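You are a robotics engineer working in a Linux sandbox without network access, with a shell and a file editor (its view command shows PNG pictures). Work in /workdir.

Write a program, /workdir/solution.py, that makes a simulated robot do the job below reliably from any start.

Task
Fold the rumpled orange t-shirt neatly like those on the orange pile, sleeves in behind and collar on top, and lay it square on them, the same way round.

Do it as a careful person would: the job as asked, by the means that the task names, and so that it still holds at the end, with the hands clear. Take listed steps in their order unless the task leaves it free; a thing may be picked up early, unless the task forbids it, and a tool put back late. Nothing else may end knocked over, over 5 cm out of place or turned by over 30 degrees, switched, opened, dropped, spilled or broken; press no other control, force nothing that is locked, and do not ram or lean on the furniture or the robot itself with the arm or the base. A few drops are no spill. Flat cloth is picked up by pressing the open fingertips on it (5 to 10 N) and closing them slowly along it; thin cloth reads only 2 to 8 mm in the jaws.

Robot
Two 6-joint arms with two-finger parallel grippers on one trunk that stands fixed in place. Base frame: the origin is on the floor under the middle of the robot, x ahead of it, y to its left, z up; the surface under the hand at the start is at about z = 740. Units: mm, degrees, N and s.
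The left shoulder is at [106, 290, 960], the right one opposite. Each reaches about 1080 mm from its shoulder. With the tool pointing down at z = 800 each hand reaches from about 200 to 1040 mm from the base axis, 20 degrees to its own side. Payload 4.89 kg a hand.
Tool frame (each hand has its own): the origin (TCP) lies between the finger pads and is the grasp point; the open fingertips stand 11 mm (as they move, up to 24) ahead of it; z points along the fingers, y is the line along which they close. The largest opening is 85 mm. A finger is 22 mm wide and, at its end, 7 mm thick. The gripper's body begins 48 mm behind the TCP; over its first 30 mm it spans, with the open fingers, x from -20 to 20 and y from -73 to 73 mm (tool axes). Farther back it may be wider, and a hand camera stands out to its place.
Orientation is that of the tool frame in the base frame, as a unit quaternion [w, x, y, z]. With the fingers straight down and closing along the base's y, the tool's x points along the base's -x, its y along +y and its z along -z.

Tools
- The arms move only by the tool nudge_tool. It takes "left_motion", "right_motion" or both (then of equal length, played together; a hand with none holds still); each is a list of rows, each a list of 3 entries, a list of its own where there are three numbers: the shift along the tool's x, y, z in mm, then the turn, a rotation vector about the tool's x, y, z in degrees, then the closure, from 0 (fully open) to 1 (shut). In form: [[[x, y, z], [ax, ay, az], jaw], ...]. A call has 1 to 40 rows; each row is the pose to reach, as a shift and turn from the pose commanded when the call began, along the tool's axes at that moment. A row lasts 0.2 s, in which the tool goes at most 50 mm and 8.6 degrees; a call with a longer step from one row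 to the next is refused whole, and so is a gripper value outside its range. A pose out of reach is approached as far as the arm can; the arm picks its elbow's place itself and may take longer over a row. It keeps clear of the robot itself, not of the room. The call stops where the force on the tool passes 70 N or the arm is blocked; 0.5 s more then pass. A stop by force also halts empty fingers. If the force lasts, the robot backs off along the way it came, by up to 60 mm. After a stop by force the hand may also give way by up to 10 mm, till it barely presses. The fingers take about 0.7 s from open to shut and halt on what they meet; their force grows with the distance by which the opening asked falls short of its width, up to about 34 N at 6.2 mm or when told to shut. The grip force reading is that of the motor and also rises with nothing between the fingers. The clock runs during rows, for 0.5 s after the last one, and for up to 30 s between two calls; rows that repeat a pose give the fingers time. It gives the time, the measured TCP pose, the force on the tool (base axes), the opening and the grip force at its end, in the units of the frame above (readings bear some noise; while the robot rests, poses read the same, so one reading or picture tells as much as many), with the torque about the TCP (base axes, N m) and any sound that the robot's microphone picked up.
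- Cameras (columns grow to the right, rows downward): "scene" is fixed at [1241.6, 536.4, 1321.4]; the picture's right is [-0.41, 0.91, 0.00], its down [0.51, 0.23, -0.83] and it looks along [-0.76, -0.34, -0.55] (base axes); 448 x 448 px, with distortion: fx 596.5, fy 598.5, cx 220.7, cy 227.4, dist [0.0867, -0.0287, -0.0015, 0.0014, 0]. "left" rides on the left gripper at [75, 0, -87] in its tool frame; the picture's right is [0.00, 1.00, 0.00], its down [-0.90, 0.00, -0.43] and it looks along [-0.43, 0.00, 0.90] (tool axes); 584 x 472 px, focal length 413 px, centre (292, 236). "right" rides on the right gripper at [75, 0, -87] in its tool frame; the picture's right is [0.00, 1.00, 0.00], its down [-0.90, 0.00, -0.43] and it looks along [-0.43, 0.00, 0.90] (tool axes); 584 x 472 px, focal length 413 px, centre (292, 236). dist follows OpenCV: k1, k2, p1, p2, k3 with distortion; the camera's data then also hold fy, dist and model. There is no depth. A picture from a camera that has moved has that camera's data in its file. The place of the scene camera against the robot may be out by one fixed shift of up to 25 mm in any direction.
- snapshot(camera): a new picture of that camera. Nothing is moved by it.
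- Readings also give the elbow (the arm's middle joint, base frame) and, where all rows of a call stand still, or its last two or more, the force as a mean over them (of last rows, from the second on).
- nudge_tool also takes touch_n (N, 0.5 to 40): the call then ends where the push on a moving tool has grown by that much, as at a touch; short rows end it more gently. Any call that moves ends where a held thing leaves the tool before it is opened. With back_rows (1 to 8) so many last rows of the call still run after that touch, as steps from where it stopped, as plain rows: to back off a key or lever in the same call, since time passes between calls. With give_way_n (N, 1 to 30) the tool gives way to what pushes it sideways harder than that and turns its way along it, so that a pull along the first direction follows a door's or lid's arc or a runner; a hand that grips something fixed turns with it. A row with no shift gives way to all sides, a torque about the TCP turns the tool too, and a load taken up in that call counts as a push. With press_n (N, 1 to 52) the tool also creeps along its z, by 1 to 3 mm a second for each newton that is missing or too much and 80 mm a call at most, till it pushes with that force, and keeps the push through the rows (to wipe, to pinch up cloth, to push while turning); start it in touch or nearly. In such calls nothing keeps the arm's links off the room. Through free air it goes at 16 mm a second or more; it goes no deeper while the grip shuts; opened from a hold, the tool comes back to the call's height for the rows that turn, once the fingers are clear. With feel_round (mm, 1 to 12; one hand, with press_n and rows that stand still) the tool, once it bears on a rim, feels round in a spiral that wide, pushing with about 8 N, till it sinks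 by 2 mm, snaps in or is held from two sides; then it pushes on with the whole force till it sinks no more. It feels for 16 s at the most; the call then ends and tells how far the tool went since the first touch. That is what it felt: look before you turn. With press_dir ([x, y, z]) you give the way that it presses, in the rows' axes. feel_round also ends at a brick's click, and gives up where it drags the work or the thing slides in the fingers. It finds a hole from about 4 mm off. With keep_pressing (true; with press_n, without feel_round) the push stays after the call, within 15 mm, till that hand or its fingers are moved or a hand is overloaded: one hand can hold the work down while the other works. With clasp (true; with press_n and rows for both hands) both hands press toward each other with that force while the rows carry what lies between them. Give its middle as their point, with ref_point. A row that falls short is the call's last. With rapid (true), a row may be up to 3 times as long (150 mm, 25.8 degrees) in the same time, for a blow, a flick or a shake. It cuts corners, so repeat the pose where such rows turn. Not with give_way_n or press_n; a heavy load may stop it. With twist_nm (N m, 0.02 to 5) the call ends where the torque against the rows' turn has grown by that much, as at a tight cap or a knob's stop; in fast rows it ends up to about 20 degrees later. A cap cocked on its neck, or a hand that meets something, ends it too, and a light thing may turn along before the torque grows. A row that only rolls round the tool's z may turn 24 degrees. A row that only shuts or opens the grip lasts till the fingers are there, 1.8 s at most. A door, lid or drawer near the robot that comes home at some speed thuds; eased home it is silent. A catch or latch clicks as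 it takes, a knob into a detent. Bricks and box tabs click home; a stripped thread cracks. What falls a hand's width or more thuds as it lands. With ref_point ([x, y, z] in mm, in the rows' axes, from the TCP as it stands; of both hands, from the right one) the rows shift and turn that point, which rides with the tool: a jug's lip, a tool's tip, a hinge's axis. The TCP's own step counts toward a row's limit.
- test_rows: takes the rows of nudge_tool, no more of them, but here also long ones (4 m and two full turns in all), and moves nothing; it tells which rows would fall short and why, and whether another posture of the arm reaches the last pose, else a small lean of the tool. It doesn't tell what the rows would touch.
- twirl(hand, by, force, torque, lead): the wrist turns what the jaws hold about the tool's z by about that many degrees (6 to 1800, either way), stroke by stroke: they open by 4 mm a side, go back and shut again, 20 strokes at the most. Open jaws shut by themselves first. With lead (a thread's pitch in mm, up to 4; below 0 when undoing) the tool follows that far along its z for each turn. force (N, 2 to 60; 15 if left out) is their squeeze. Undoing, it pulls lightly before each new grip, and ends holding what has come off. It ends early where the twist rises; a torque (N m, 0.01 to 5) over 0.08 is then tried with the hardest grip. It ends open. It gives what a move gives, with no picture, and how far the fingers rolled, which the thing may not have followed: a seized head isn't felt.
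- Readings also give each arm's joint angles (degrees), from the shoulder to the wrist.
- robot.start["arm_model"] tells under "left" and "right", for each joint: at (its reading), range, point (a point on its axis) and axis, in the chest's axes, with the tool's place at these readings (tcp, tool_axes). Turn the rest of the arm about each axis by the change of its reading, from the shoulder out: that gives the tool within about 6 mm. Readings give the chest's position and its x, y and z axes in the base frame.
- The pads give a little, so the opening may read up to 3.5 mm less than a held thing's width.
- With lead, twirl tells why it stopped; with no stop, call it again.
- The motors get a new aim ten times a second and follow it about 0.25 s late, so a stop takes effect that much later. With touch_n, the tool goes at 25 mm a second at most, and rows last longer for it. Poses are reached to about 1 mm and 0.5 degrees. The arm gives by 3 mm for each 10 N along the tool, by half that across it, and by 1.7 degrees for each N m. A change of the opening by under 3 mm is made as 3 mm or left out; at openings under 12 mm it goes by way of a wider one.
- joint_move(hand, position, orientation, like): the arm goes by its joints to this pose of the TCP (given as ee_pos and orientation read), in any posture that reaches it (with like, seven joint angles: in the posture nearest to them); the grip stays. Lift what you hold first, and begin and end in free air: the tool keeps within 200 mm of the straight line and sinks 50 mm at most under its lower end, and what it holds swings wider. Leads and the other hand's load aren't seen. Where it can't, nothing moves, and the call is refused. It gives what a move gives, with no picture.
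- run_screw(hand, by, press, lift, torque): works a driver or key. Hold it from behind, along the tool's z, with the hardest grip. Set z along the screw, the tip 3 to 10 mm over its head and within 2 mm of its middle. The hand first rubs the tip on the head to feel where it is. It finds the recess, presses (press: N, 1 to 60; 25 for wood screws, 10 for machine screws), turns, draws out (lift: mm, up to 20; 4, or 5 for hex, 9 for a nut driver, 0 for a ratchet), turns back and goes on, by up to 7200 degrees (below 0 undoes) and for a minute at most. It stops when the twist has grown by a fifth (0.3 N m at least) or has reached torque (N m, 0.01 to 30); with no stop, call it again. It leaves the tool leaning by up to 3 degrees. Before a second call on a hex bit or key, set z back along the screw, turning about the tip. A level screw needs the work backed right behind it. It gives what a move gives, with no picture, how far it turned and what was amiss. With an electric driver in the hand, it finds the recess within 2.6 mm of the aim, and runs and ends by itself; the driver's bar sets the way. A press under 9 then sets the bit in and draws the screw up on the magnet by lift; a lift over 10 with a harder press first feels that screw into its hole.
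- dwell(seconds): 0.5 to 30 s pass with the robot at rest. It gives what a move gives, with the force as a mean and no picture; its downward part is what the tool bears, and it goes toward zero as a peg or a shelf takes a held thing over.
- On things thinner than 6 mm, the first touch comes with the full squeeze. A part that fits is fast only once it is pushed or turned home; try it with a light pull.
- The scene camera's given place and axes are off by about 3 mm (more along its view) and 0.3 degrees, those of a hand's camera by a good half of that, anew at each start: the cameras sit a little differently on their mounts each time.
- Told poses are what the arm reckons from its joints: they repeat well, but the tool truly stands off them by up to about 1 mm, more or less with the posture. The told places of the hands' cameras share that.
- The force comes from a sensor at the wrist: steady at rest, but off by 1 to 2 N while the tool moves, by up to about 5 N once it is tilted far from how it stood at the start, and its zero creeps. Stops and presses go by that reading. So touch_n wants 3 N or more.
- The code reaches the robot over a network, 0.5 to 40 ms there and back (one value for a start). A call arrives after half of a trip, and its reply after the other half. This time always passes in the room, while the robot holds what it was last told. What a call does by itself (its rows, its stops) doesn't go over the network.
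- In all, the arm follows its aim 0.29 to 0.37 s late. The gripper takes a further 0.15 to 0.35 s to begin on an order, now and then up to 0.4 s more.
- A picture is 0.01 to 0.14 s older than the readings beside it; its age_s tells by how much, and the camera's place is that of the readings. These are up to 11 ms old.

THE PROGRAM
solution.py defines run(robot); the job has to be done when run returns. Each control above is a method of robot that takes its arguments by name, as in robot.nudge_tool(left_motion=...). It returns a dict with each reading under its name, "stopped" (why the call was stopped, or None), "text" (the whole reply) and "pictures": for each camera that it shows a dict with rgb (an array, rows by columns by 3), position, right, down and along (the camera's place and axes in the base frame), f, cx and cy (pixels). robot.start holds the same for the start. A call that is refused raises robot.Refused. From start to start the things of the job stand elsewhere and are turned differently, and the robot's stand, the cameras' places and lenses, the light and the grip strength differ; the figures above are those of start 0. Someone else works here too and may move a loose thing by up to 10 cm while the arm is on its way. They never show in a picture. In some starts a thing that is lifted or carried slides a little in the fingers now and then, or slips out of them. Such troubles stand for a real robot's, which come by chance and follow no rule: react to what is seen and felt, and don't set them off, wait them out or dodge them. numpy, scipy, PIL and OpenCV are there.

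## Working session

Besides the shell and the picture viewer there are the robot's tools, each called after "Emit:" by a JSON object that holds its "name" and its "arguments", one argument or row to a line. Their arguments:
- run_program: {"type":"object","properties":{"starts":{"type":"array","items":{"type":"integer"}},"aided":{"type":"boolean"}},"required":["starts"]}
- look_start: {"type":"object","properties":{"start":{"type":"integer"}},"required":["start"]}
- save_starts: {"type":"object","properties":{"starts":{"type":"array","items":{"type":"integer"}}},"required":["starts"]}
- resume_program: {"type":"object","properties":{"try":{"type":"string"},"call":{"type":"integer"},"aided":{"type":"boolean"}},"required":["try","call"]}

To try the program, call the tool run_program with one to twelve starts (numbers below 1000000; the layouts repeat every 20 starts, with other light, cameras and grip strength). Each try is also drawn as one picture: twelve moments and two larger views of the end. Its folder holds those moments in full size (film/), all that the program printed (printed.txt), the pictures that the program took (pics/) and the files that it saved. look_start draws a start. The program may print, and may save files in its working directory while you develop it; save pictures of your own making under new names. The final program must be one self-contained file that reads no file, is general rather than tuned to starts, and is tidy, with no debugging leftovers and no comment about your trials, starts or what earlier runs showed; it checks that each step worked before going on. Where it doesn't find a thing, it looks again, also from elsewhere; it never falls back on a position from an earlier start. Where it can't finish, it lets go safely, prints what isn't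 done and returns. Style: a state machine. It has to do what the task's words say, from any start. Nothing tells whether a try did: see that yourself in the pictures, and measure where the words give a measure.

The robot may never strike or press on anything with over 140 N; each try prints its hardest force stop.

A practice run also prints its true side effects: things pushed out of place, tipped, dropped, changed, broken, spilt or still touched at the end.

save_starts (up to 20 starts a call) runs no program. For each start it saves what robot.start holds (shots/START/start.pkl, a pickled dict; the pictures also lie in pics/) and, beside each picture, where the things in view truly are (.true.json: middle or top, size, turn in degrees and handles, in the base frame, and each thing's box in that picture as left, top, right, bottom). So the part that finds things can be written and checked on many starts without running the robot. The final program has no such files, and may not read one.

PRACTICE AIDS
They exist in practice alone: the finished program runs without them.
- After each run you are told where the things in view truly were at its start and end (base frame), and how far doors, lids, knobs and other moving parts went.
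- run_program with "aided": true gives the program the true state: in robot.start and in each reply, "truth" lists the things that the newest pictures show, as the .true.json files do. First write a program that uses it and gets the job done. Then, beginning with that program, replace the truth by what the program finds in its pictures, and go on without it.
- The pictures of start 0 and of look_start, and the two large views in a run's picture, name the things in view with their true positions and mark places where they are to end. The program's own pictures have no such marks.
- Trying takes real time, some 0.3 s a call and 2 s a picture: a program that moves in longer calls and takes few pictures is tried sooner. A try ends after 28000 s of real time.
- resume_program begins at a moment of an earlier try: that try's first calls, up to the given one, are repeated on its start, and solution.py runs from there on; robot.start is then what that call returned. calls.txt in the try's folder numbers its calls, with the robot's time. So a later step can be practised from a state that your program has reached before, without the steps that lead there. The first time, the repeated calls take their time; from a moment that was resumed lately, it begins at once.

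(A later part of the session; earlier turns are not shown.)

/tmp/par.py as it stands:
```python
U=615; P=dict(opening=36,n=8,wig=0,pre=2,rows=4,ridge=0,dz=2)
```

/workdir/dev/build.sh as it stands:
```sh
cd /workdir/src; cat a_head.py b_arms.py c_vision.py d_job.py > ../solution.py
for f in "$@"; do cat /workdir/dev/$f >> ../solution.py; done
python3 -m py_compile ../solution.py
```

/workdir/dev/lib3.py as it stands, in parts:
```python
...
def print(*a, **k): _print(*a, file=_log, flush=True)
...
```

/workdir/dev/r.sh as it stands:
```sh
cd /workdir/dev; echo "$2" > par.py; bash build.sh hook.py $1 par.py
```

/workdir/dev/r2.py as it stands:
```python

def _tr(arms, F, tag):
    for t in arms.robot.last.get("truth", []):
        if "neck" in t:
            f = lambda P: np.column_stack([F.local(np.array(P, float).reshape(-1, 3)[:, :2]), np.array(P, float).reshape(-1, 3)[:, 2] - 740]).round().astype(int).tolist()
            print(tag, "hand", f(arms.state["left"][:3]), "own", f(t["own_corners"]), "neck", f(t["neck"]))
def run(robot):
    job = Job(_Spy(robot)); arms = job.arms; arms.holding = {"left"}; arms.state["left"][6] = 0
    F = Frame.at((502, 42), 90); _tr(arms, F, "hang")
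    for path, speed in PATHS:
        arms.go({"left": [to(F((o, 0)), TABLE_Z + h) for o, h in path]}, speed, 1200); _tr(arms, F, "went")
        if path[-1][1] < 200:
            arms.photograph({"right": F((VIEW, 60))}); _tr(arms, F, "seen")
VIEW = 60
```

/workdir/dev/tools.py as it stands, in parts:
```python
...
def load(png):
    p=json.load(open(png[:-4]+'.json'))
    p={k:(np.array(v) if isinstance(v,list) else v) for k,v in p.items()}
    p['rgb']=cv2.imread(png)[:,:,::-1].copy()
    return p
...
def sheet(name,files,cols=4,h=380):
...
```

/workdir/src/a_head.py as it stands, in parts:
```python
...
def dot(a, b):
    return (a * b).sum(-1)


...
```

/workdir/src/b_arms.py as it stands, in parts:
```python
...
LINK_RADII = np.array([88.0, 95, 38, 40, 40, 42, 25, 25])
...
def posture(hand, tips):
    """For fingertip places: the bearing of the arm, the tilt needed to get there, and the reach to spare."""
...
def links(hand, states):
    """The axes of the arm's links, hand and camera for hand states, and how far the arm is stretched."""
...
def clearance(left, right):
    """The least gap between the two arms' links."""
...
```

Emit:
{"name": "resume_program", "arguments": {
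  "try": "019_start66",
  "call": 17,
  "aided": true
}}

```text
start 66: the program crashed; ended at 28 s after 1 calls; force stops 0; side effects: none; picture: runs/026_start66/film.png
truly, at the start (base frame, mm): orange t-shirt middle [548.0, 1.0, 781.0], its own corners (two of the hem, then the upper outer ends) [[429.0, 81.0, 742.0], [553.0, 19.0, 741.0], [443.0, -49.0, 743.0], [503.0, 97.0, 741.0]], the middle of its top edge [680.0, -46.0, 749.0], 13% lying open; folded orange t-shirt middle [755.0, -335.0, 769.0], turned -103.0 degrees; folded orange t-shirt middle [768.0, -342.0, 749.0], turned -106.0 degrees
truly, at the end (base frame, mm): orange t-shirt middle [477.0, 127.0, 775.0], its own corners (two of the hem, then the upper outer ends) [[391.0, 167.0, 741.0], [426.0, 234.0, 784.0], [595.0, 128.0, 741.0], [590.0, 203.0, 741.0]], the middle of its top edge [546.0, 193.0, 746.0], 17% lying open
hang hand [[109, -3, 777]] own [[120, 2, 760], [194, -20, 356], [60, -100, 10], [147, -69, 235]] neck [[130, -46, 83]]
Traceback (most recent call last):
  File "solution.py", line 1162, in run
    arms.go({"left": [to(F((o, 0)), TABLE_Z + h) for o, h in path]}, speed, 1200); _tr(arms, F, "went")
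    ~~~~~~~^^^^^^^^^^^^^^^^^^^^^^^^^^^^^^^^^^^^^^^^^^^^^^^^^^^^^^^^^^^^^^^^^^^^^^
  File "solution.py", line 325, in go
    self.play({hand: np.column_stack([np.interp(done, travel, part) for part in path.T])
    ~~~~~~~~~^^^^^^^^^^^^^^^^^^^^^^^^^^^^^^^^^^^^^^^^^^^^^^^^^^^^^^^^^^^^^^^^^^^^^^^^^^^
  File "solution.py", line 292, in play
    raise Trouble("the shirt slipped from a hand")
<run_path>.Trouble: the shirt slipped from a hand
```

```bash
cd /workdir/dev; bash r.sh r2.py 'PATHS=[([(107,780),(137,676),(357,456),(667,136)],400),([(800,136)],300)]; VIEW=160'
```

```text
(no output)
```

Emit:
{"name": "resume_program", "arguments": {
  "try": "019_start66",
  "call": 17,
  "aided": true
}}

```text
start 66: the program ran to its end; ended at 34 s after 6 calls; force stops 0; side effects: crew tee is still touched; picture: runs/027_start66/film.png
truly, at the start (base frame, mm): orange t-shirt middle [548.0, 1.0, 781.0], its own corners (two of the hem, then the upper outer ends) [[429.0, 81.0, 742.0], [553.0, 19.0, 741.0], [443.0, -49.0, 743.0], [503.0, 97.0, 741.0]], the middle of its top edge [680.0, -46.0, 749.0], 13% lying open; folded orange t-shirt middle [755.0, -335.0, 769.0], turned -103.0 degrees; folded orange t-shirt middle [768.0, -342.0, 749.0], turned -106.0 degrees
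truly, at the end (base frame, mm): orange t-shirt middle [524.0, 435.0, 766.0], its own corners (two of the hem, then the upper outer ends) [[492.0, 856.0, 865.0], [534.0, 560.0, 742.0], [596.0, 148.0, 745.0], [579.0, 368.0, 741.0]], the middle of its top edge [535.0, 249.0, 742.0], 29% lying open
hang hand [[109, -3, 777]] own [[120, 2, 760], [194, -20, 356], [60, -100, 10], [147, -69, 235]] neck [[130, -46, 83]]
went hand [[667, 0, 136]] own [[681, 10, 125], [396, -36, 2], [84, -104, 4], [220, -78, 1]] neck [[150, -39, 2]]
seen hand [[667, 0, 136]] own [[681, 9, 125], [396, -36, 2], [84, -104, 5], [220, -78, 1]] neck [[150, -39, 2]]
went hand [[800, 0, 136]] own [[814, 10, 125], [518, -32, 2], [106, -94, 5], [326, -77, 1]] neck [[207, -33, 2]]
seen hand [[800, 0, 136]] own [[814, 10, 125], [518, -32, 2], [106, -94, 5], [326, -77, 1]] neck [[207, -33, 2]]
```

```bash
cd /workdir/dev; python3 -c "
import tools,glob
tools.sheet('s',[f for r in ('026','027') for f in sorted(glob.glob(f'/workdir/runs/{r}_start66/pics/*_right.png'))[1:]],4,400)"
```

```text
(no output)
```

View /workdir/pics/s.png

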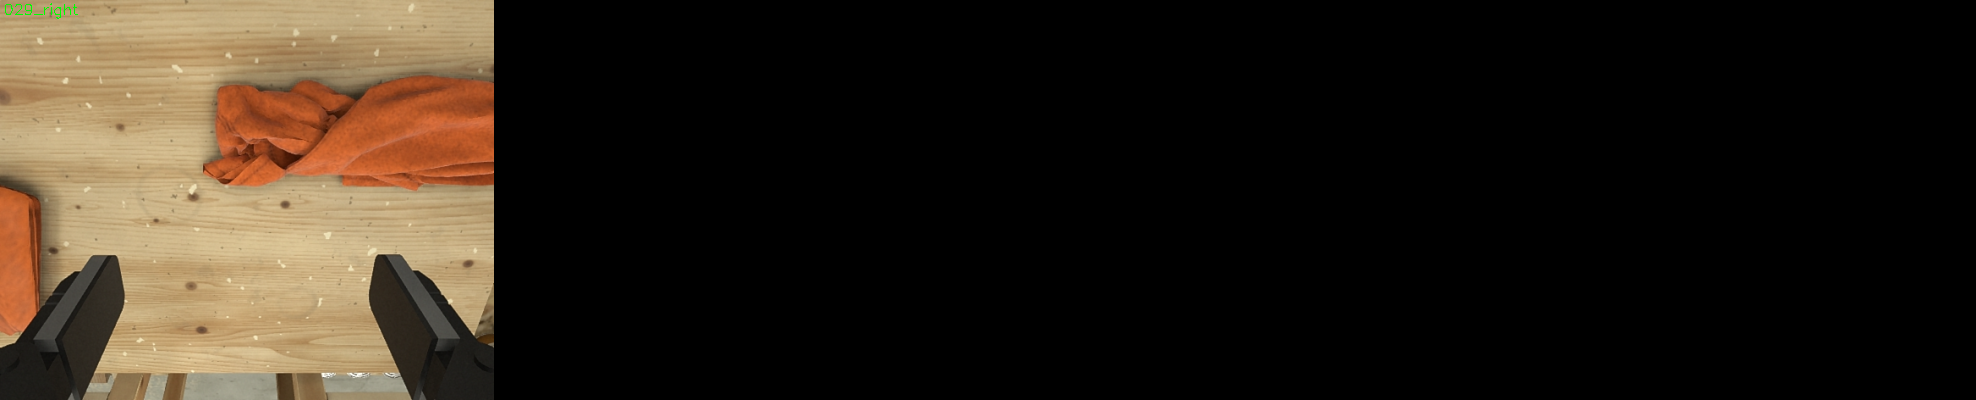

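```bash
cd /workdir/runs/026_start66; cat log.txt; tail -3 calls.txt; ls film pics | tail -30
```

```text
   stopped stopped in row 4 (left hand): the held thing left the tool; the commanded pose is now the measured one
16 22.5 s nudge_tool
17 26.1 s nudge_tool
18 27.6 s nudge_tool
film:
00_0s.png
01_0s.png
02_6s.png
03_6s.png
04_17s.png
05_17s.png
06_23s.png
07_23s.png
08_28s.png
09_28s.png
10_28s.png
11_28s.pngls: cannot access 'pics': No such file or directory
```

View /workdir/runs/026_start66/film.png

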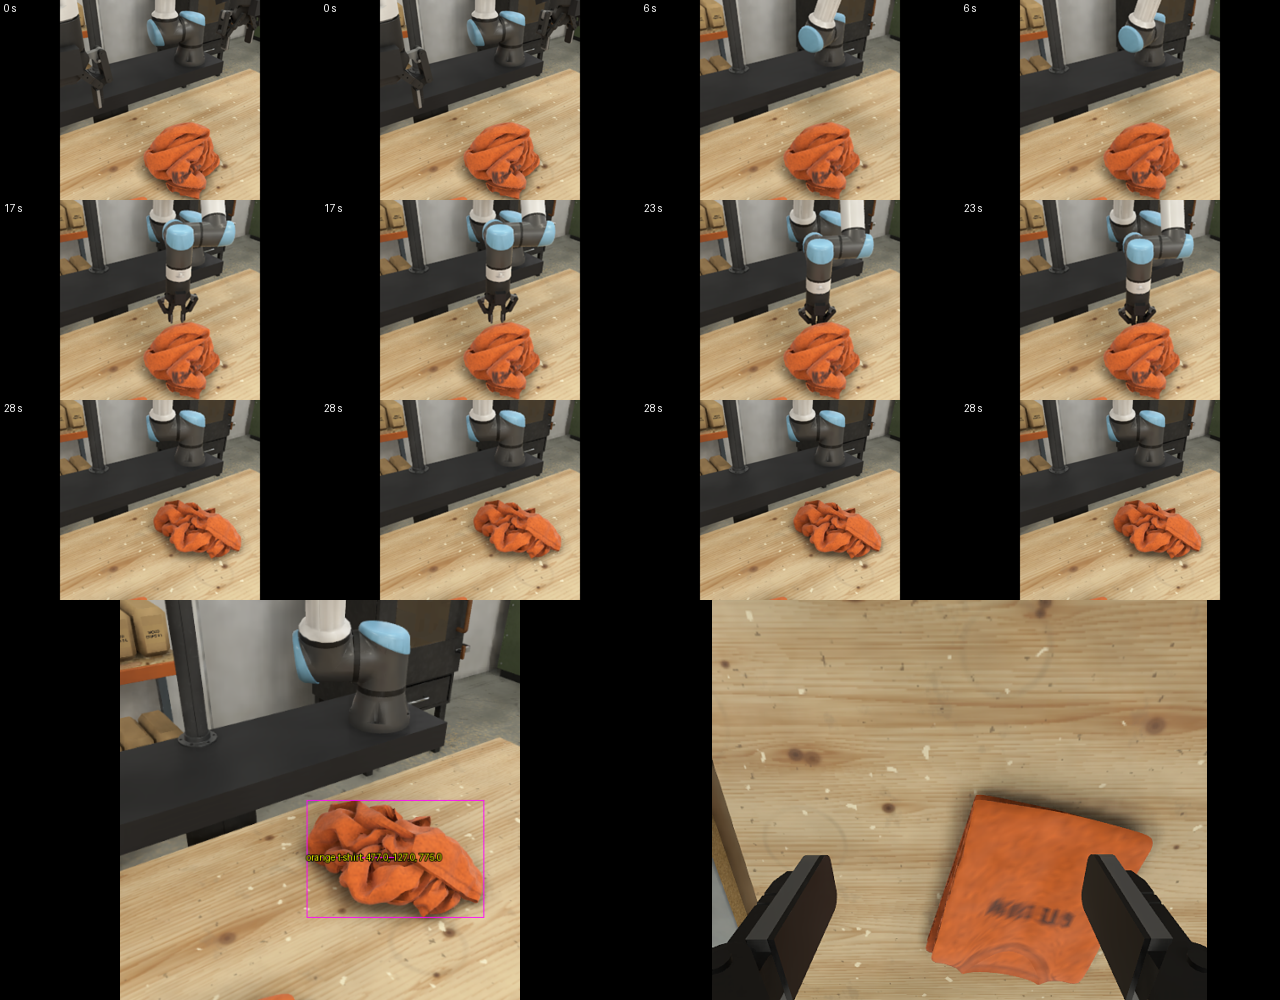

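```bash
cd /workdir/dev; bash r.sh r2.py 'PATHS=[([(290,660),(800,136)],400),([(880,136)],300)]; VIEW=200'
```

```text
(no output)
```

Emit:
{"name": "resume_program", "arguments": {
  "try": "019_start66",
  "call": 17,
  "aided": true
}}

```text
start 66: the program ran to its end; ended at 35 s after 6 calls; force stops 0; side effects: crew tee is still touched; picture: runs/028_start66/film.png
truly, at the start (base frame, mm): orange t-shirt middle [548.0, 1.0, 781.0], its own corners (two of the hem, then the upper outer ends) [[429.0, 81.0, 742.0], [553.0, 19.0, 741.0], [443.0, -49.0, 743.0], [503.0, 97.0, 741.0]], the middle of its top edge [680.0, -46.0, 749.0], 13% lying open; folded orange t-shirt middle [755.0, -335.0, 769.0], turned -103.0 degrees; folded orange t-shirt middle [768.0, -342.0, 749.0], turned -106.0 degrees
truly, at the end (base frame, mm): orange t-shirt middle [515.0, 514.0, 765.0], its own corners (two of the hem, then the upper outer ends) [[493.0, 935.0, 864.0], [516.0, 644.0, 741.0], [583.0, 184.0, 750.0], [568.0, 554.0, 749.0]], the middle of its top edge [517.0, 272.0, 742.0], 29% lying open
hang hand [[109, -3, 777]] own [[120, 2, 760], [194, -20, 356], [60, -100, 10], [147, -69, 235]] neck [[130, -46, 83]]
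went hand [[800, 0, 136]] own [[813, 9, 124], [529, -10, 1], [90, -96, 4], [444, -62, 9]] neck [[159, -20, 2]]
seen hand [[800, 0, 136]] own [[813, 9, 124], [529, -10, 1], [91, -96, 4], [444, -62, 9]] neck [[159, -20, 2]]
went hand [[880, 0, 136]] own [[893, 9, 124], [602, -14, 1], [142, -81, 10], [512, -66, 9]] neck [[230, -15, 2]]
seen hand [[880, 0, 136]] own [[893, 9, 124], [602, -14, 1], [142, -81, 10], [512, -66, 9]] neck [[230, -15, 2]]
```

```bash
cd /workdir/dev; bash r.sh r2.py 'PATHS=[([(137,676),(357,456),(667,100),(840,100)],400)]; VIEW=160'
```

```text
(no output)
```

Emit:
{"name": "resume_program", "arguments": {
  "try": "019_start66",
  "call": 17,
  "aided": true
}}

```text
start 66: the program ran to its end; ended at 32 s after 3 calls; force stops 0; side effects: crew tee is still touched; picture: runs/029_start66/film.png
truly, at the start (base frame, mm): orange t-shirt middle [548.0, 1.0, 781.0], its own corners (two of the hem, then the upper outer ends) [[429.0, 81.0, 742.0], [553.0, 19.0, 741.0], [443.0, -49.0, 743.0], [503.0, 97.0, 741.0]], the middle of its top edge [680.0, -46.0, 749.0], 13% lying open; folded orange t-shirt middle [755.0, -335.0, 769.0], turned -103.0 degrees; folded orange t-shirt middle [768.0, -342.0, 749.0], turned -106.0 degrees
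truly, at the end (base frame, mm): orange t-shirt middle [527.0, 461.0, 763.0], its own corners (two of the hem, then the upper outer ends) [[493.0, 896.0, 829.0], [534.0, 579.0, 742.0], [599.0, 177.0, 746.0], [578.0, 391.0, 741.0]], the middle of its top edge [534.0, 269.0, 742.0], 28% lying open
hang hand [[109, -3, 777]] own [[120, 2, 760], [194, -20, 356], [60, -100, 10], [147, -69, 235]] neck [[130, -46, 83]]
went hand [[840, 0, 100]] own [[853, 10, 88], [536, -32, 2], [134, -97, 6], [348, -76, 1]] neck [[226, -32, 2]]
seen hand [[840, 0, 100]] own [[854, 9, 89], [537, -32, 2], [135, -97, 6], [349, -76, 1]] neck [[227, -32, 2]]
```

```bash
cd /workdir/dev; python3 -c "
import tools,glob
tools.sheet('s',[f for r in ('027','028','029') for f in sorted(glob.glob(f'/workdir/runs/{r}_start66/pics/*_right.png'))],3,440)"
```

```text
(no output)
```

View /workdir/pics/s.png

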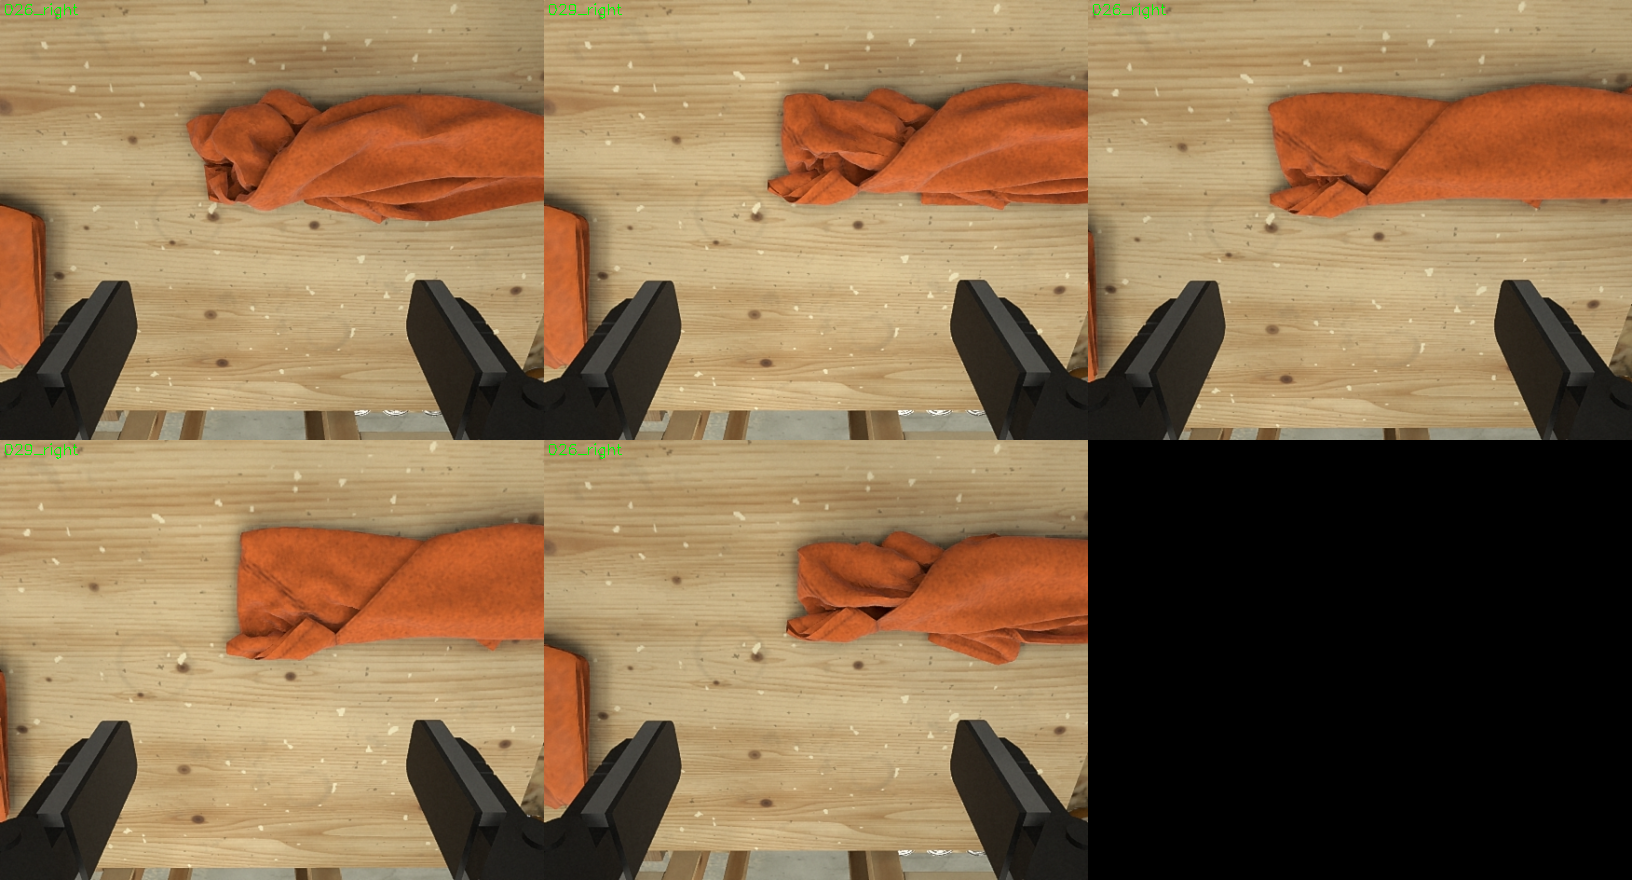

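```bash
cd /workdir/runs; for r in 60 61 62 69 77; do echo == $r; grep -A3 "judge -> \(halve\|stack\|flatten\)" 019_start$r/log.txt | grep "judge\|frame\|truth" | cut -c1-170 | sed 's/ l:.*//' | head -12; grep "pinch\|lift" 019_start$r/log.txt | cut -c1-130; done
```

```text
== 60
#54 [78s 544r] judge -> flatten
   frame [341. 586.] -57 [1.01 1.01] 1
   truth [388, 34] [[-4, 238], [427, 147], [536, -294], [527, 341]] [661, -3] [[-4, 238], [527, -295], [677, -79], [511, 359]] 0.68 766.0
#68 [104s 709r] judge -> halve
   frame [683. 606.] -97 [0.96 0.97] 1
   truth [356, 7] [[-29, 217], [-2, -223], [535, -248], [549, 197]] [645, 20] [[-29, 217], [-2, -223], [621, -212], [560, 292]] 0.83 770.0
#82 [129s 851r] judge -> stack
   frame [578. 598.] -74 [1.01 1.01] 1
   truth [485, 0] [[651, 228], [598, -214], [526, -259], [554, 247]] [661, 3] [[328, 231], [337, -237], [565, -289], [649, 240]] 0.5 785.0
#30 [43s 126r]   pinch  l:[728, 388, 741, -33, 0, 0] w3.5 r:[420, -450, 1100, 0, 0, 0] w85.0
#37 [59s 349r]   pinch  l:[634, 721, 876, -33, 0, 0] w3.5 r:[664, 103, 746, 0, 0, 0] w4.3
#38 [62s 394r]   lift 618 l:[954, 522, 1246, -50, 0, 0] w3.5 r:[794, -76, 1246, -18, 0, 0] w3.9
#57 [89s 604r]   pinch  l:[532, 700, 741, 123, 0, 0] w3.9 r:[843, 234, 746, 24, 0, 0] w2.0
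#58 [92s 642r]   lift 569 l:[405, 599, 1380, 90, 0, 0] w3.9 r:[405, 30, 1380, -9, 0, 0] w2.0
#71 [114s 757r]   pinch  l:[840, 270, 741, -7, 0, 0] w3.5 r:[436, 313, 742, -7, 0, 0] w2.7
#72 [118s 792r]   lift 411 l:[954, -60, 1170, 14, 10, -10] w3.1 r:[557, -166, 1170, 14, 0, 10] w2.3
#86 [140s 939r]   pinch  l:[812, 313, 760, -74, 0, 0] w2.3 r:[886, 39, 760, 46, 0, 0] w3.9
#87 [144s 995r]   lift 289 l:[519, -199, 1319, -8, 0, 0] w2.3 r:[805, -241, 1319, 113, 0, 0] w3.9
== 61
#38 [59s 498r] judge -> flatten
   frame [325. 553.] -54 [1.01 1.  ] 1
   truth [391, 27] [[4, 237], [436, 154], [488, -337], [532, 332]] [657, -12] [[4, 237], [465, -352], [674, -83], [515, 352]] 0.69 768.0
#52 [85s 675r] judge -> halve
   frame [622. 655.] -95 [0.96 0.97] 1
   truth [366, 8] [[-17, 232], [-4, -226], [539, -165], [558, 191]] [614, 3] [[-17, 232], [-3, -229], [627, -217], [593, 280]] 0.83 766.0
#69 [117s 884r] judge -> stack
   frame [392. 622.] -66 [1.03 0.99] 1
   truth [487, 12] [[560, 266], [586, -199], [552, -226], [537, 237]] [672, 6] [[329, 231], [331, -210], [564, -279], [559, 294]] 0.48 774.0
#15 [21s 86r]   pinch  l:[552, 109, 742, -28, 0, 0] w3.6 r:[420, -450, 1100, 0, 0, 0] w85.2
#23 [39s 329r]   pinch  l:[538, 759, 876, -28, 0, 0] w3.2 r:[569, 126, 760, 0, 0, 0] w4.4
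#24 [43s 376r]   lift 634 l:[956, 519, 1246, -46, 0, 0] w3.2 r:[792, -93, 1246, -18, 0, 0] w4.4
#41 [69s 554r]   pinch  l:[511, 674, 742, 126, 0, 0] w3.6 r:[845, 223, 747, 23, 0, 0] w3.2
#42 [72s 597r]   lift 570 l:[357, 661, 1380, 89, 0, 0] w3.2 r:[357, 92, 1380, -13, 0, 0] w2.8
#58 [102s 780r]   pinch  l:[794, 333, 742, -4, 0, 0] w2.0 r:[394, 345, 744, -5, 0, 10] w4.0
#59 [105s 813r]   lift 406 l:[891, 41, 1170, 22, 10, 0] w2.0 r:[524, -130, 1170, 22, 0, 0] w2.0
#72 [125s 948r]   pinch  l:[666, 367, 742, -66, 0, 0] w4.4 r:[788, 103, 744, -65, 0, 0] w4.0
#73 [129s 1000r]   lift 296 l:[667, -142, 1315, -5, 0, 0] w2.4 r:[958, -169, 1315, -4, 0, 0] w3.6
== 62
#38 [59s 457r] judge -> flatten
   frame [207.  95.] -38 [1. 1.] 1
   truth [401, 24] [[6, 244], [446, 151], [523, -363], [535, 327]] [667, -15] [[6, 244], [503, -373], [688, -91], [518, 349]] 0.7 763.0
#52 [85s 649r] judge -> halve
   frame [606. 215.] -91 [0.99 0.97] 1
   truth [352, -1] [[-3, 237], [9, -225], [493, -180], [550, 159]] [658, -1] [[-4, 245], [7, -246], [594, -223], [601, 255]] 0.84 778.0
#66 [111s 801r] judge -> stack
   frame [497. 557.] -75 [0.98 1.  ] 1
   truth [485, 7] [[650, 250], [652, -207], [490, -247], [551, 234]] [659, 2] [[322, 237], [326, -224], [654, -219], [651, 250]] 0.49 772.0
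#77 [128s 831r] judge -> stack
   frame [496. 557.] -75 [0.98 1.01] 1
   truth [485, 8] [[650, 250], [651, -206], [490, -247], [551, 235]] [659, 2] [[322, 237], [326, -223], [654, -218], [651, 250]] 0.49 772.0
#15 [23s 89r]   pinch  l:[564, -423, 744, -37, 0, 0] w3.6 r:[420, -872, 1100, 0, 0, 0] w85.3
#22 [39s 292r]   pinch  l:[502, 455, 876, -37, 0, 0] w2.5 r:[599, -186, 745, 0, 0, 0] w4.0
#23 [42s 330r]   lift 649 l:[830, 232, 1246, -45, 0, 0] w2.5 r:[830, -416, 1246, -9, 0, 0] w3.6
#41 [69s 506r]   pinch  l:[359, 260, 742, -38, 0, 0] w2.9 r:[799, -75, 742, -38, 0, 0] w3.6
#42 [73s 559r]   lift 561 l:[357, 221, 1380, -91, 0, 0] w2.5 r:[357, -340, 1380, -90, 0, 0] w3.2
#55 [95s 693r]   pinch  l:[796, -105, 742, -1, 0, 0] w3.6 r:[390, -114, 742, -1, 0, 0] w2.9
#56 [98s 721r]   lift 411 l:[882, -86, 1170, 13, 0, 0] w3.2 r:[485, -192, 1170, 12, 0, 0] w2.9
#91 [149s 933r]   pinch  l:[724, 279, 744, -75, 0, 0] w3.2 r:[799, 14, 745, -75, 0, 0] w4.0
#92 [153s 994r]   lift 280 l:[609, -281, 1319, -13, 0, 0] w2.9 r:[882, -343, 1319, -13, 0, 0] w3.6
== 69
#39 [56s 478r] judge -> flatten
   frame [311. 530.] -75 [1.01 0.99] -1
   truth [439, 96] [[26, 233], [450, 191], [727, -23], [530, 327]] [675, 5] [[17, 228], [646, -115], [731, 1], [41, 238]] 0.44 781.0
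#53 [81s 643r] judge -> flatten
   frame [660. 591.] -90 [0.96 0.98] -1
   truth [365, -3] [[-1, -222], [4, 214], [534, 94], [563, -115]] [660, -15] [[-2, 240], [-4, -239], [610, -229], [601, 214]] 0.82 770.0
#70 [111s 851r] judge -> halve
   frame [633. 611.] -88 [0.95 1.  ] 1
   truth [373, 9] [[0, 195], [-1, -203], [537, -121], [498, 259]] [657, -10] [[-1, 241], [-3, -232], [612, -217], [571, 238]] 0.84 782.0
#85 [138s 1134r] judge -> stack
   frame [597. 615.] -80 [0.97 0.99] 1
   truth [488, 7] [[627, 210], [620, -188], [591, -180], [528, 266]] [676, -35] [[323, 249], [324, -236], [620, -229], [624, 255]] 0.45 783.0
#15 [21s 90r]   pinch  l:[652, 19, 742, -29, 0, 0] w3.7 r:[420, -450, 1100, 0, 0, 0] w85.1
#23 [38s 318r]   pinch  l:[622, 659, 876, -29, 0, 0] w3.7 r:[619, 58, 760, 0, 0, 0] w4.8
#24 [41s 358r]   lift 601 l:[952, 403, 1246, -44, 0, 0] w3.7 r:[797, -177, 1246, -15, 0, 0] w4.8
#42 [66s 524r]   pinch  l:[525, 583, 740, 105, 0, 0] w2.3 r:[677, 47, 743, 105, 0, 0] w3.2
#43 [69s 566r]   lift 565 l:[911, 607, 1380, 89, 0, 0] w2.3 r:[911, 42, 1380, 89, 0, 0] w2.3
#59 [96s 755r]   pinch  l:[879, 572, 742, 90, 0, 0] w3.7 r:[879, 45, 744, 51, 0, 0] w3.9
#60 [99s 785r]   lift 535 l:[911, 592, 1380, 90, 0, 0] w3.7 r:[911, 57, 1380, 51, 0, 0] w3.9
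#74 [123s 965r]   pinch  l:[845, 311, 760, 2, 0, 0] w2.8 r:[430, 285, 760, 2, 0, 0] w4.4
#75 [126s 1034r]   lift 421 l:[925, -56, 1170, 8, 10, 0] w2.8 r:[510, -129, 1170, 8, 0, 10] w4.4
== 77
#38 [60s 489r] judge -> flatten
   frame [220. 431.] -51 [1.   1.01] 1
   truth [406, 40] [[2, 232], [452, 197], [512, -269], [528, 334]] [673, -4] [[0, 221], [524, -295], [690, 70], [508, 353]] 0.64 784.0
#52 [86s 653r] judge -> halve
   frame [631. 549.] -94 [0.98 0.98] 1
   truth [355, 1] [[-20, 216], [-3, -230], [501, -191], [549, 160]] [663, 9] [[-20, 216], [-3, -230], [610, -213], [594, 255]] 0.85 771.0
#69 [118s 882r] judge -> stack
   frame [485. 589.] -69 [0.97 1.  ] 1
   truth [479, -2] [[633, 230], [626, -215], [489, -255], [493, 235]] [665, 1] [[322, 235], [321, -235], [633, -224], [633, 230]] 0.49 777.0
#80 [131s 913r] judge -> stack
   frame [484. 588.] -69 [0.97 1.  ] 1
   truth [479, -2] [[633, 230], [625, -215], [489, -255], [493, 235]] [665, 1] [[322, 235], [320, -234], [633, -224], [633, 230]] 0.49 777.0
#15 [22s 93r]   pinch  l:[528, 15, 744, -31, 0, 0] w3.1 r:[420, -450, 1100, 0, 0, 0] w85.3
#23 [40s 313r]   pinch  l:[502, 603, 876, -31, 0, 0] w3.1 r:[470, -25, 760, 0, 0, 0] w6.1
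#24 [44s 358r]   lift 629 l:[856, 473, 1246, -34, 0, 0] w3.1 r:[801, -154, 1246, -2, 0, 0] w6.1
#41 [70s 536r]   pinch  l:[405, 560, 740, 129, 0, 0] w4.1 r:[761, 131, 742, 129, 0, 0] w3.7
#42 [74s 579r]   lift 565 l:[357, 551, 1380, 89, 0, 0] w4.1 r:[357, -14, 1380, 89, 0, 0] w3.1
#58 [103s 781r]   pinch  l:[799, 220, 743, -4, 0, 0] w4.8 r:[398, 232, 742, -4, 0, 0] w3.7
#59 [106s 815r]   lift 406 l:[911, -23, 1170, 18, 0, 0] w3.1 r:[530, -162, 1170, 18, 0, 10] w3.1
#83 [141s 979r]   pinch  l:[737, 335, 744, -69, 0, 0] w2.7 r:[835, 78, 744, -69, 0, 0] w2.7
#84 [146s 1043r]   lift 280 l:[385, -290, 1319, -4, 0, -30] w2.4 r:[665, -307, 1319, -4, 0, 20] w2.7
```

```bash
cd /workdir/dev; grep -n -B3 -A3 '!' ../runs/019_start61/log.txt | cut -c1-250; grep -h '!' ../runs/019*/log.txt | cut -c1-200; cat > /tmp/c.py <<'E'
exec(open('/workdir/src/a_head.py').read())
L=np.array([[667,-142,1315,-5,0,0,0.]]);R=np.array([[958,-169,1315,-4,0,0,0.]])
l,sl=links('left',L);r,sr=links('right',R);print(clearance(l,r),sl,sr, posture('left',L[0,:3]),posture('right',R[0,:3]))
points = l[:, :, :1] + np.linspace(0, 1, 7)[:, None] * (l[:, :, 1:] - l[:, :, :1])
start = r[:, None, None, :, 0]; along = r[:, None, None, :, 1] - start; offset = points[:, :, :, None] - start
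share = np.clip(dot(offset, along) / dot(along, along), 0, 1)
d = np.linalg.norm(offset - share[..., None] * along, axis=-1).min(2)
print((d - LINK_RADII[:, None] - LINK_RADII)[0].round())
E
python3 /tmp/c.py; cat world.py | head -120; cat all.sh
```

```text
49-   frame [392. 622.] -66 [1.03 0.99] 1
50-   truth [487, 12] [[560, 266], [586, -199], [552, -226], [537, 237]] [672, 6] [[329, 231], [331, -210], [564, -279], [559, 294]] 0.48 774.0
51-#72 [125s 948r]   pinch  l:[666, 367, 742, -66, 0, 0] w4.4 r:[788, 103, 744, -65, 0, 0] w4.0
52:   ! left hand out of reach, approached as far as the arm can row 16 (row 16: the arm would meet the other arm; short by 11.0 mm and 2.0 degrees)
53-#73 [129s 1000r]   lift 296 l:[667, -142, 1315, -5, 0, 0] w2.4 r:[958, -169, 1315, -4, 0, 0] w3.6
54-#76 [138s 1102r]   release  l:[666, -76, 863, -4, 0, 0] w40.4 r:[962, -93, 863, -3, 0, 0] w39.6
55-#76 [138s 1102r] stack -> inspect l:[666, -76, 863, -4, 0, 0] w40.4 r:[962, -93, 863, -3, 0, 0] w39.6
   ! left hand out of reach, approached as far as the arm can row 16 (row 16: the arm would meet the other arm; short by 11.0 mm and 2.0 degrees)
"""offline: the real program against a kinematic mock with drawn pictures"""
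import sys,time,pickle,glob,numpy as np,cv2
import mock
SRC=''.join(open('/workdir/src/'+f).read() for f in ('a_head.py','b_arms.py','c_vision.py','d_job.py'))
exec(SRC)
L={0:(722,-2,-8,410,1000,831,311,725,407),1:(827,-229,-3,310,800,665,48,544,124),2:(732,-767,-13,260,346,692,-400,550,-415),3:(567,-387,11,260,645,630,-117,490,-87),
4:(824,-276,7,260,850,605,131,476,193),5:(763,-268,9,310,800,705,142,585,221),6:(755,-335,-13,210,700,548,1,429,81),7:(700,-374,-16,310,700,751,-55,619,-2),8:(640,-387,22,260,750,683,-11,545,26),
9:(730,-335,20,410,700,760,-54,648,34),10:(701,-354,-17,210,700,549,-15,433,67),11:(842,-295,-13,360,750,736,112,593,108),12:(667,-287,19,310,800,715,129,581,177),13:(592,-372,-5,210,700,614,-75,501,12),
14:(660,-797,18,210,300,669,-439,543,-371),15:(934,-502,-8,410,500,824,-233,681,-227),16:(794,-483,-1,360,645,751,0,610,17),17:(545,-388,-3,210,700,628,-61,521,33),18:(642,-439,-15,310,600,737,-140,627,-50),19:(711,-283,18,360,750,719,-8,600,72)}
ORANGE,INK=(215,95,40),(70,55,50)
class World(mock.Mock):
    def __init__(s,k):
        super().__init__(k); px,py,ph,s.near,s.left,cx,cy,tx,ty=L[k]
        s.pile=Frame.at((px,py),ph); f=Frame.at((cx,cy),bearing([tx-cx,ty-cy])); s.on=False
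        s.shapes=[(f(110*toward(np.arange(0,360,15))),ORANGE),(f([(0,50),(150,12),(150,-12),(0,-50)]),ORANGE)]
    def snapshot(s,camera):
        s.n+=1; r=s.reply(); R=s.R[camera]
        p=dict(position=s.p[camera]+R@[75,0,-87],right=R@[0,1,0],down=R@unit([-.9,0,-.43]),along=R@unit([-.43,0,.9]),f=413.,cx=292.,cy=236.)
        im=np.full((472,584,3),110,'u1')
        def fill(P,z,c):
            P=outline([*P,P[0]],step=20)[0] if len(P)<5 and c!=INK and np.ptp(P,axis=0).max()>500 else np.array(P,float)
            u,v=project(p,P,z); cv2.fillPoly(im,[np.int32(np.c_[u,v].clip(-3000,3000)*16)],c,shift=4)
        fill(np.array([(s.near,s.left),(s.near+880,s.left),(s.near+880,s.left-1500),(s.near,s.left-1500)]),740,(200,170,120))
        for P,c in s.shapes: fill(P,746,c)
        for z in (750,775)+((795,) if s.on else ()): fill(s.pile(np.vstack(both_sides(PILE_SIDE))),z,ORANGE)
        if s.on: fill(s.pile(CORNERS*[18,75]),807,INK)
        p['rgb']=im; r['pictures']={camera:p}; return r
def play(k,verbose):
    w=World(k); job=Job(w); placed={}
    def spy(self,laying,pile=None,f=Bench.place):
        r=f(self,laying,pile); placed[laying]=r; return r
    f0=Bench.place; Bench.place=spy
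    p0=Arms.play; notes=[]
    def play_(self,rows,**o):
        if 'press_n' in o: notes.append(' '.join(f"{h[0]}{rows[h][0][:2].round().astype(int).tolist()}y{rows[h][0][3]:.0f}t{max(rows[h][0][4],posture(h,rows[h][0][:3])[1]):.0f}l{rows[h][0][5]:.0f}" for h in rows))
        p0(self,rows,**o)
    Arms.play=play_
    def lay(f,poly): w.shapes=[(f(poly),ORANGE),(f(CORNERS*[18,75]+[505,0]),INK)]
    state=job.survey
    while state:
        t=time.process_time(); name=state.__name__; state=state(); info=''
        if name=='unfold':
            F,c=placed[SPREADING]; a=bearing(F((462,77))-F((0,346)))
            f=Frame.at((0,0),F.heading-41); f=f.shifted(F((-9,346))-f((0,237)))
            lay(f,[(0,237),(400,237),(392,295),(525,345),(612,200),(660,96),(680,-74),(620,-200),(525,-250)]); info=(placed[TRAILING][0].origin,round(placed[TRAILING][1]),F.origin,round(F.heading),round(c))
        if name=='flatten':
            F,c=placed[FLATTENING[1]]; lay(F,[(0,-237),(0,237),(400,237),(525,290),*SHOULDER,*[(u,-v) for u,v in SHOULDER[::-1]],(525,-290),(400,-237)]); info=(F.origin,round(F.heading),round(c))
        if name=='halve':
            F,c=placed[HALVING]; lay(F,[(320,-237),(320,237),(525,290),*SHOULDER,*[(u,-v) for u,v in SHOULDER[::-1]],(525,-290)]); info=(F((330,0)).round(),round(F.heading),round(c))
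        if name=='stack' and state.__name__=='inspect': w.shapes=[]; w.on=True; info=(round(job.bench.cost(STACKING,w.pile.origin[None],w.pile.heading)[0]),round(Bench.crowding(STACKING,w.pile)))
        if verbose and name not in('look','judge','survey','make_room','inspect','put_pile_back') or verbose>1: print(f'  {name} {w.clock:.0f}s #{w.n} cpu {time.process_time()-t:.1f}',info,*notes)
        notes.clear()
        if w.n>400: print('LOOP'); break
    Bench.place=f0; Arms.play=p0
# the mock's pile follows the hand; the trailed shirt appears when the left hand ends its trail
d0,q0,g0=Job.drag_pile,Job.push_pile,Arms.go
def drag(self,goal): d0(self,goal); w=self.arms.robot; print('   drag',(goal.origin-w.pile.origin).round()); w.pile=Frame(goal.origin,w.pile.axes)
def push(self,goal): q0(self,goal); w=self.arms.robot; print('   push',(goal.origin-w.pile.origin).round()); w.pile=Frame(goal.origin,w.pile.axes)
def go(self,ways,*a,**k):
    g0(self,ways,*a,**k)
    if list(ways)==['left'] and len(ways['left'])==3 and self.state['left'][2]<900:
        self.robot.shapes=[(self.xy('left')+np.array([(0,0),(80,-300),(0,-667),(-60,-600),(-80,-300)]),ORANGE)]
Job.drag_pile,Job.push_pile,Arms.go=drag,push,go
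if __name__=='__main__':
    for k in map(int,sys.argv[2:]): print('layout',k); play(k,int(sys.argv[1]))
cd /workdir/dev
(python3 world.py 1 0 1 2 3 4 5 6 7 8 9 > /tmp/w0.txt 2>&1 &  python3 world.py 1 10 11 12 13 14 15 16 17 18 19 > /tmp/w1.txt 2>&1; wait); cat /tmp/w0.txt /tmp/w1.txt | sed -e 's/array//g' -e 's/ cpu [0-9.]*//' -e 's/ #[0-9]*//' -e 's/t0l0//g' -e 's/  */ /g'Traceback (most recent call last):
  File "/tmp/c.py", line 3, in <module>
    l,sl=links('left',L);r,sr=links('right',R);print(clearance(l,r),sl,sr, posture('left',L[0,:3]),posture('right',R[0,:3]))
         ^^^^^
NameError: name 'links' is not defined
```

```bash
cd /workdir/dev; sed -i "1s#.*#exec(open('/workdir/src/a_head.py').read()+open('/workdir/src/b_arms.py').read())#" /tmp/c.py; python3 /tmp/c.py; cat mock.py kin.py | head -120; cat ../runs/019_start61/calls.txt | sed -n 70,76p; python3 - <<'E'
import pickle
s=pickle.load(open('/workdir/shots/1/start.pkl','rb'))
print({k:v for k,v in s.items() if k not in('pictures','text')})
E
```

```text
[22.72881508] [805.] [805.] (np.float64(-33.47319417189339), np.float64(29.31887007819258), np.float64(199.02882295990912)) (np.float64(7.353496002303588), np.float64(47.32721377050169), np.float64(100.50315399004933))
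[[250. 235. 430. 496. 483. 555. 665. 578.]
 [237. 223. 417. 488. 476. 548. 651. 568.]
 [316. 302. 368. 250. 250. 261. 391. 325.]
 [229. 217. 286. 208. 204. 234. 389. 316.]
 [223. 211. 243. 149. 149. 150. 340. 267.]
 [213. 203. 142.  31.  23.  97. 218. 127.]
 [227. 218. 146.  44.  32. 119. 199. 103.]
 [165. 155. 175. 110.  97. 182. 306. 213.]]
import numpy as np, pickle, sys, os, importlib.util
from scipy.spatial.transform import Rotation as Rot
import arm
from lib1 import ik, tip, q2m
RANGE=np.array([[-170,170],[-95,112],[2,164],[-66,273],[-170,170],[-175,175]])
class Refused(Exception): pass
class Mock:
    Refused=Refused
    mock=True
    def __init__(s,k,pics=None):
        s.start=pickle.load(open(f'/workdir/shots/{k}/start.pkl','rb')); s.k=k
        s.start.setdefault("truth",[])
        s.p={h:np.array(s.start[h+'_ee_pos'],float) for h in('left','right')}
        s.R={h:q2m(s.start[h+'_orientation']) for h in s.p}; s.w={h:85. for h in s.p}; s.clock=0; s.n=0; s.q7={h:0 for h in s.p}; s.warn=set()
    def reply(s):
        r=dict(stopped=None,clock=round(s.clock,1),text='')
        for h in s.p:
            q=Rot.from_matrix(s.R[h]).as_quat(); z=(s.p[h]+s.R[h][:,2]*tip(s.w[h]))[2]
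            r.update({h+'_ee_pos':s.p[h].tolist(),h+'_orientation':[q[3],*q[:3]],h+'_ft_force':[0,0,max(0,(747-z)/.3)],h+'_width':max(s.w[h],3.)})
        return r
    def say(s,*a):
        if (s.n,a[0]) not in s.warn: s.warn.add((s.n,a[0])); print('start',s.k,'call',s.n,*a)
    def nudge_tool(s,left_motion=None,right_motion=None,rapid=False,**kw):
        s.n+=1; M={h:m for h,m in(('left',left_motion),('right',right_motion)) if m}
        n=len(next(iter(M.values()))); assert 1<=n<=40 and all(len(m)==n for m in M.values())
        assert not(rapid and 'press_n' in kw)
        P0=dict(s.p); R0=dict(s.R)
        for i in range(n):
            for h,m in M.items():
                d,t,j=m[i]; assert 0<=j<=1
                p=P0[h]+R0[h]@np.array(d); R=R0[h]@Rot.from_rotvec(t,degrees=True).as_matrix()
                k=3 if rapid else 1
                if np.linalg.norm(p-s.p[h])>50*k or np.degrees(Rot.from_matrix(s.R[h].T@R).magnitude())>8.6*k: s.say('STEP',h,i,np.linalg.norm(p-s.p[h]),np.degrees(Rot.from_matrix(s.R[h].T@R).magnitude()))
                q,dd=ik(h,p,R)
                if q is None or dd>812: s.say('REACH '+h,p.round(),round(dd))
                else:
                    q[3]=(q[3]+66)%360-66
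                    if (q<RANGE[:,0]).any() or (q>RANGE[:,1]).any() or abs(q[5]-s.q7[h])>100: s.say('JOINT '+h,p.round(),q.round())
                    s.q7[h]=q[5]
                if p[2]+R[2,2]*tip(85*(1-j))<741: s.say('LOW '+h,p.round())
                if p[0]<305 and p[2]<900: s.say('NEAR '+h,p.round())
                s.p[h],s.R[h],s.w[h]=p,R,85*(1-j)
            g=arm.gap(*[arm.links(h,s.p[h][None],s.R[h][None])[0] for h in('left','right')])[0]
            if g<8: s.say('CLOSE',round(g),s.p['left'].round(),s.p['right'].round())
        s.clock+=n*.2+.55
        return s.reply()
    def dwell(s,seconds): s.n+=1; s.clock+=seconds; return s.reply()
    def snapshot(s,camera):
        s.n+=1; r=s.reply(); r['pictures']={camera:s.start['pictures'][camera]}; return r
def go(path,starts):
    os.makedirs('/tmp/mock',exist_ok=True); os.chdir('/tmp/mock')
    for k in starts:
        sp=importlib.util.spec_from_file_location('sol',path); m=importlib.util.module_from_spec(sp); sp.loader.exec_module(m); m.run(Mock(k))
if __name__=='__main__': go('/workdir/solution.py',[int(a) for a in sys.argv[1:]])
import numpy as np
def ik(hand,p,R):
    """joint angles (deg) in the usual posture, and the stretch of the arm (max 817)"""
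    sg=1 if hand=='left' else -1
    M=np.diag([1,sg,1.0]); p=M@np.asarray(p,float); R=M@R@M
    z=R[:,2]; W=p-242*z-np.array([60,420,960.])
    rho=np.hypot(W[0],W[1])
    if rho<140: return None,9999
    psi=np.arctan2(W[1],W[0])+np.arcsin(134/rho)
    l=np.array([-np.sin(psi),np.cos(psi),0]); r=np.array([np.cos(psi),np.sin(psi),0])
    a=np.cross(z,l); s5=np.linalg.norm(a); a/=s5
    P=W-100*a; u,v=P@r,P[2]; d=np.hypot(u,v)
    if d>816.9: return None,d
    q3=np.arccos((d*d-425**2-392**2)/(2*425*392))
    q2=np.arctan2(u,v)-np.arctan2(392*np.sin(q3),425+392*np.cos(q3))
    q4=q2+q3+np.arctan2(a[2],a@r)
    q5=np.arccos(-z@l)
    e=-R[:,0]
    q6=np.arctan2(np.cross(a,e)@(-z),a@e)
    return np.degrees([-psi,q2,q3,q4,q5,q6]),d
70 120.4 s nudge_tool
71 121.6 s nudge_tool
72 124.9 s nudge_tool
73 128.8 s nudge_tool
74 132.4 s nudge_tool
75 136.2 s nudge_tool
76 138.5 s nudge_tool
{'stopped': None, 'clock': 0.0, 'left_ee_pos': [642.1, 322.8, 1114.2], 'left_orientation': [0.0, 0.0, 1.0, 0.0], 'left_ft_force': [0.0, 0.0, 0.0], 'left_moment': [0.0, 0.0, 0.0], 'left_width': 85.3, 'left_grip_force': 0.1, 'left_joint angles': [-3.7, 11.3, 0.0, 81.7, 93.0, 90.0, -3.6], 'left_elbow': [143.0, 417.9, 1377.0], 'right_ee_pos': [533.7, -170.6, 1122.0], 'right_orientation': [0.0, 0.0, 1.0, 0.001], 'right_ft_force': [0.0, 0.0, 0.0], 'right_moment': [0.0, 0.0, 0.0], 'right_width': 85.3, 'right_grip_force': 0.1, 'right_joint angles': [13.2, 3.6, 0.0, 89.3, 93.0, 89.9, 13.3], 'right_elbow': [83.9, -407.0, 1384.1], 'chest position': [0.3, -0.0, 960.0], 'chest axes': [[1.0, 0.0, 0.0], [0.0, 1.0, 0.0], [0.0, 0.0, 1.0]], 'arm_model': {'left': {'at': [-3.65, 11.29, 0.0, 81.68, 92.99, 89.99, -3.62], 'range': [[-170.0, 170.0], [-95.0, 112.0], [0.0, 0.0], [2.0, 164.0], [-66.0, 273.0], [-170.0, 170.0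], [-175.0, 175.0]], 'point': [[60.0, 420.0, 0.0], [68.8, 282.3, 0.0], [68.8, 282.3, 0.0], [143.5, 418.3, 416.8], [534.1, 443.2, 396.5], [542.2, 316.5, 396.5], [642.1, 322.8, 296.5]], 'axis': [[0.0, 0.0, -1.0], [-0.0637, 0.998, 0.0], [0.0, 0.0, 0.0], [-0.0637, 0.998, 0.0], [0.0637, -0.998, 0.0], [0.998, 0.0637, 0.0003], [-0.0003, 0.0001, 1.0]], 'slides': [False, False, False, False, False, False, False], 'tcp': [642.1, 322.8, 154.4], 'tool_axes': [[-1.0, -0.0005, -0.0003], [-0.0005, 1.0, -0.0001], [0.0003, -0.0001, -1.0]]}, 'right': {'at': [13.25, 3.6, 0.0, 89.35, 92.98, 89.95, 13.29], 'range': [[-170.0, 170.0], [-95.0, 112.0], [0.0, 0.0], [2.0, 164.0], [-66.0, 273.0], [-170.0, 170.0], [-175.0, 175.0]], 'point': [[60.0, -420.0, 0.0], [28.4, -285.7, 0.0], [28.4, -285.7, 0.0], [84.4, -407.1, 424.2], [465.4, -317.4, 404.0], [436.3, -193.8, 404.0], [533.7, -170.7, 304.1]], 'axis': [[0.0, 0.0, 1.0], [-0.2291, 0.9734, 0.0], [0.0, 0.0, 0.0], [-0.2291, 0.9734, 0.0], [0.2291, -0.9734, 0.0], [-0.9734, -0.2291, -0.0007], [0.0005, 0.0011, -1.0]], 'slides': [False, False, False, False, False, False, False], 'tcp': [533.8, -170.6, 162.1], 'tool_axes': [[-1.0, 0.0008, -0.0005], [0.0008, 1.0, 0.0011], [0.0005, 0.0011, -1.0]]}}}
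```

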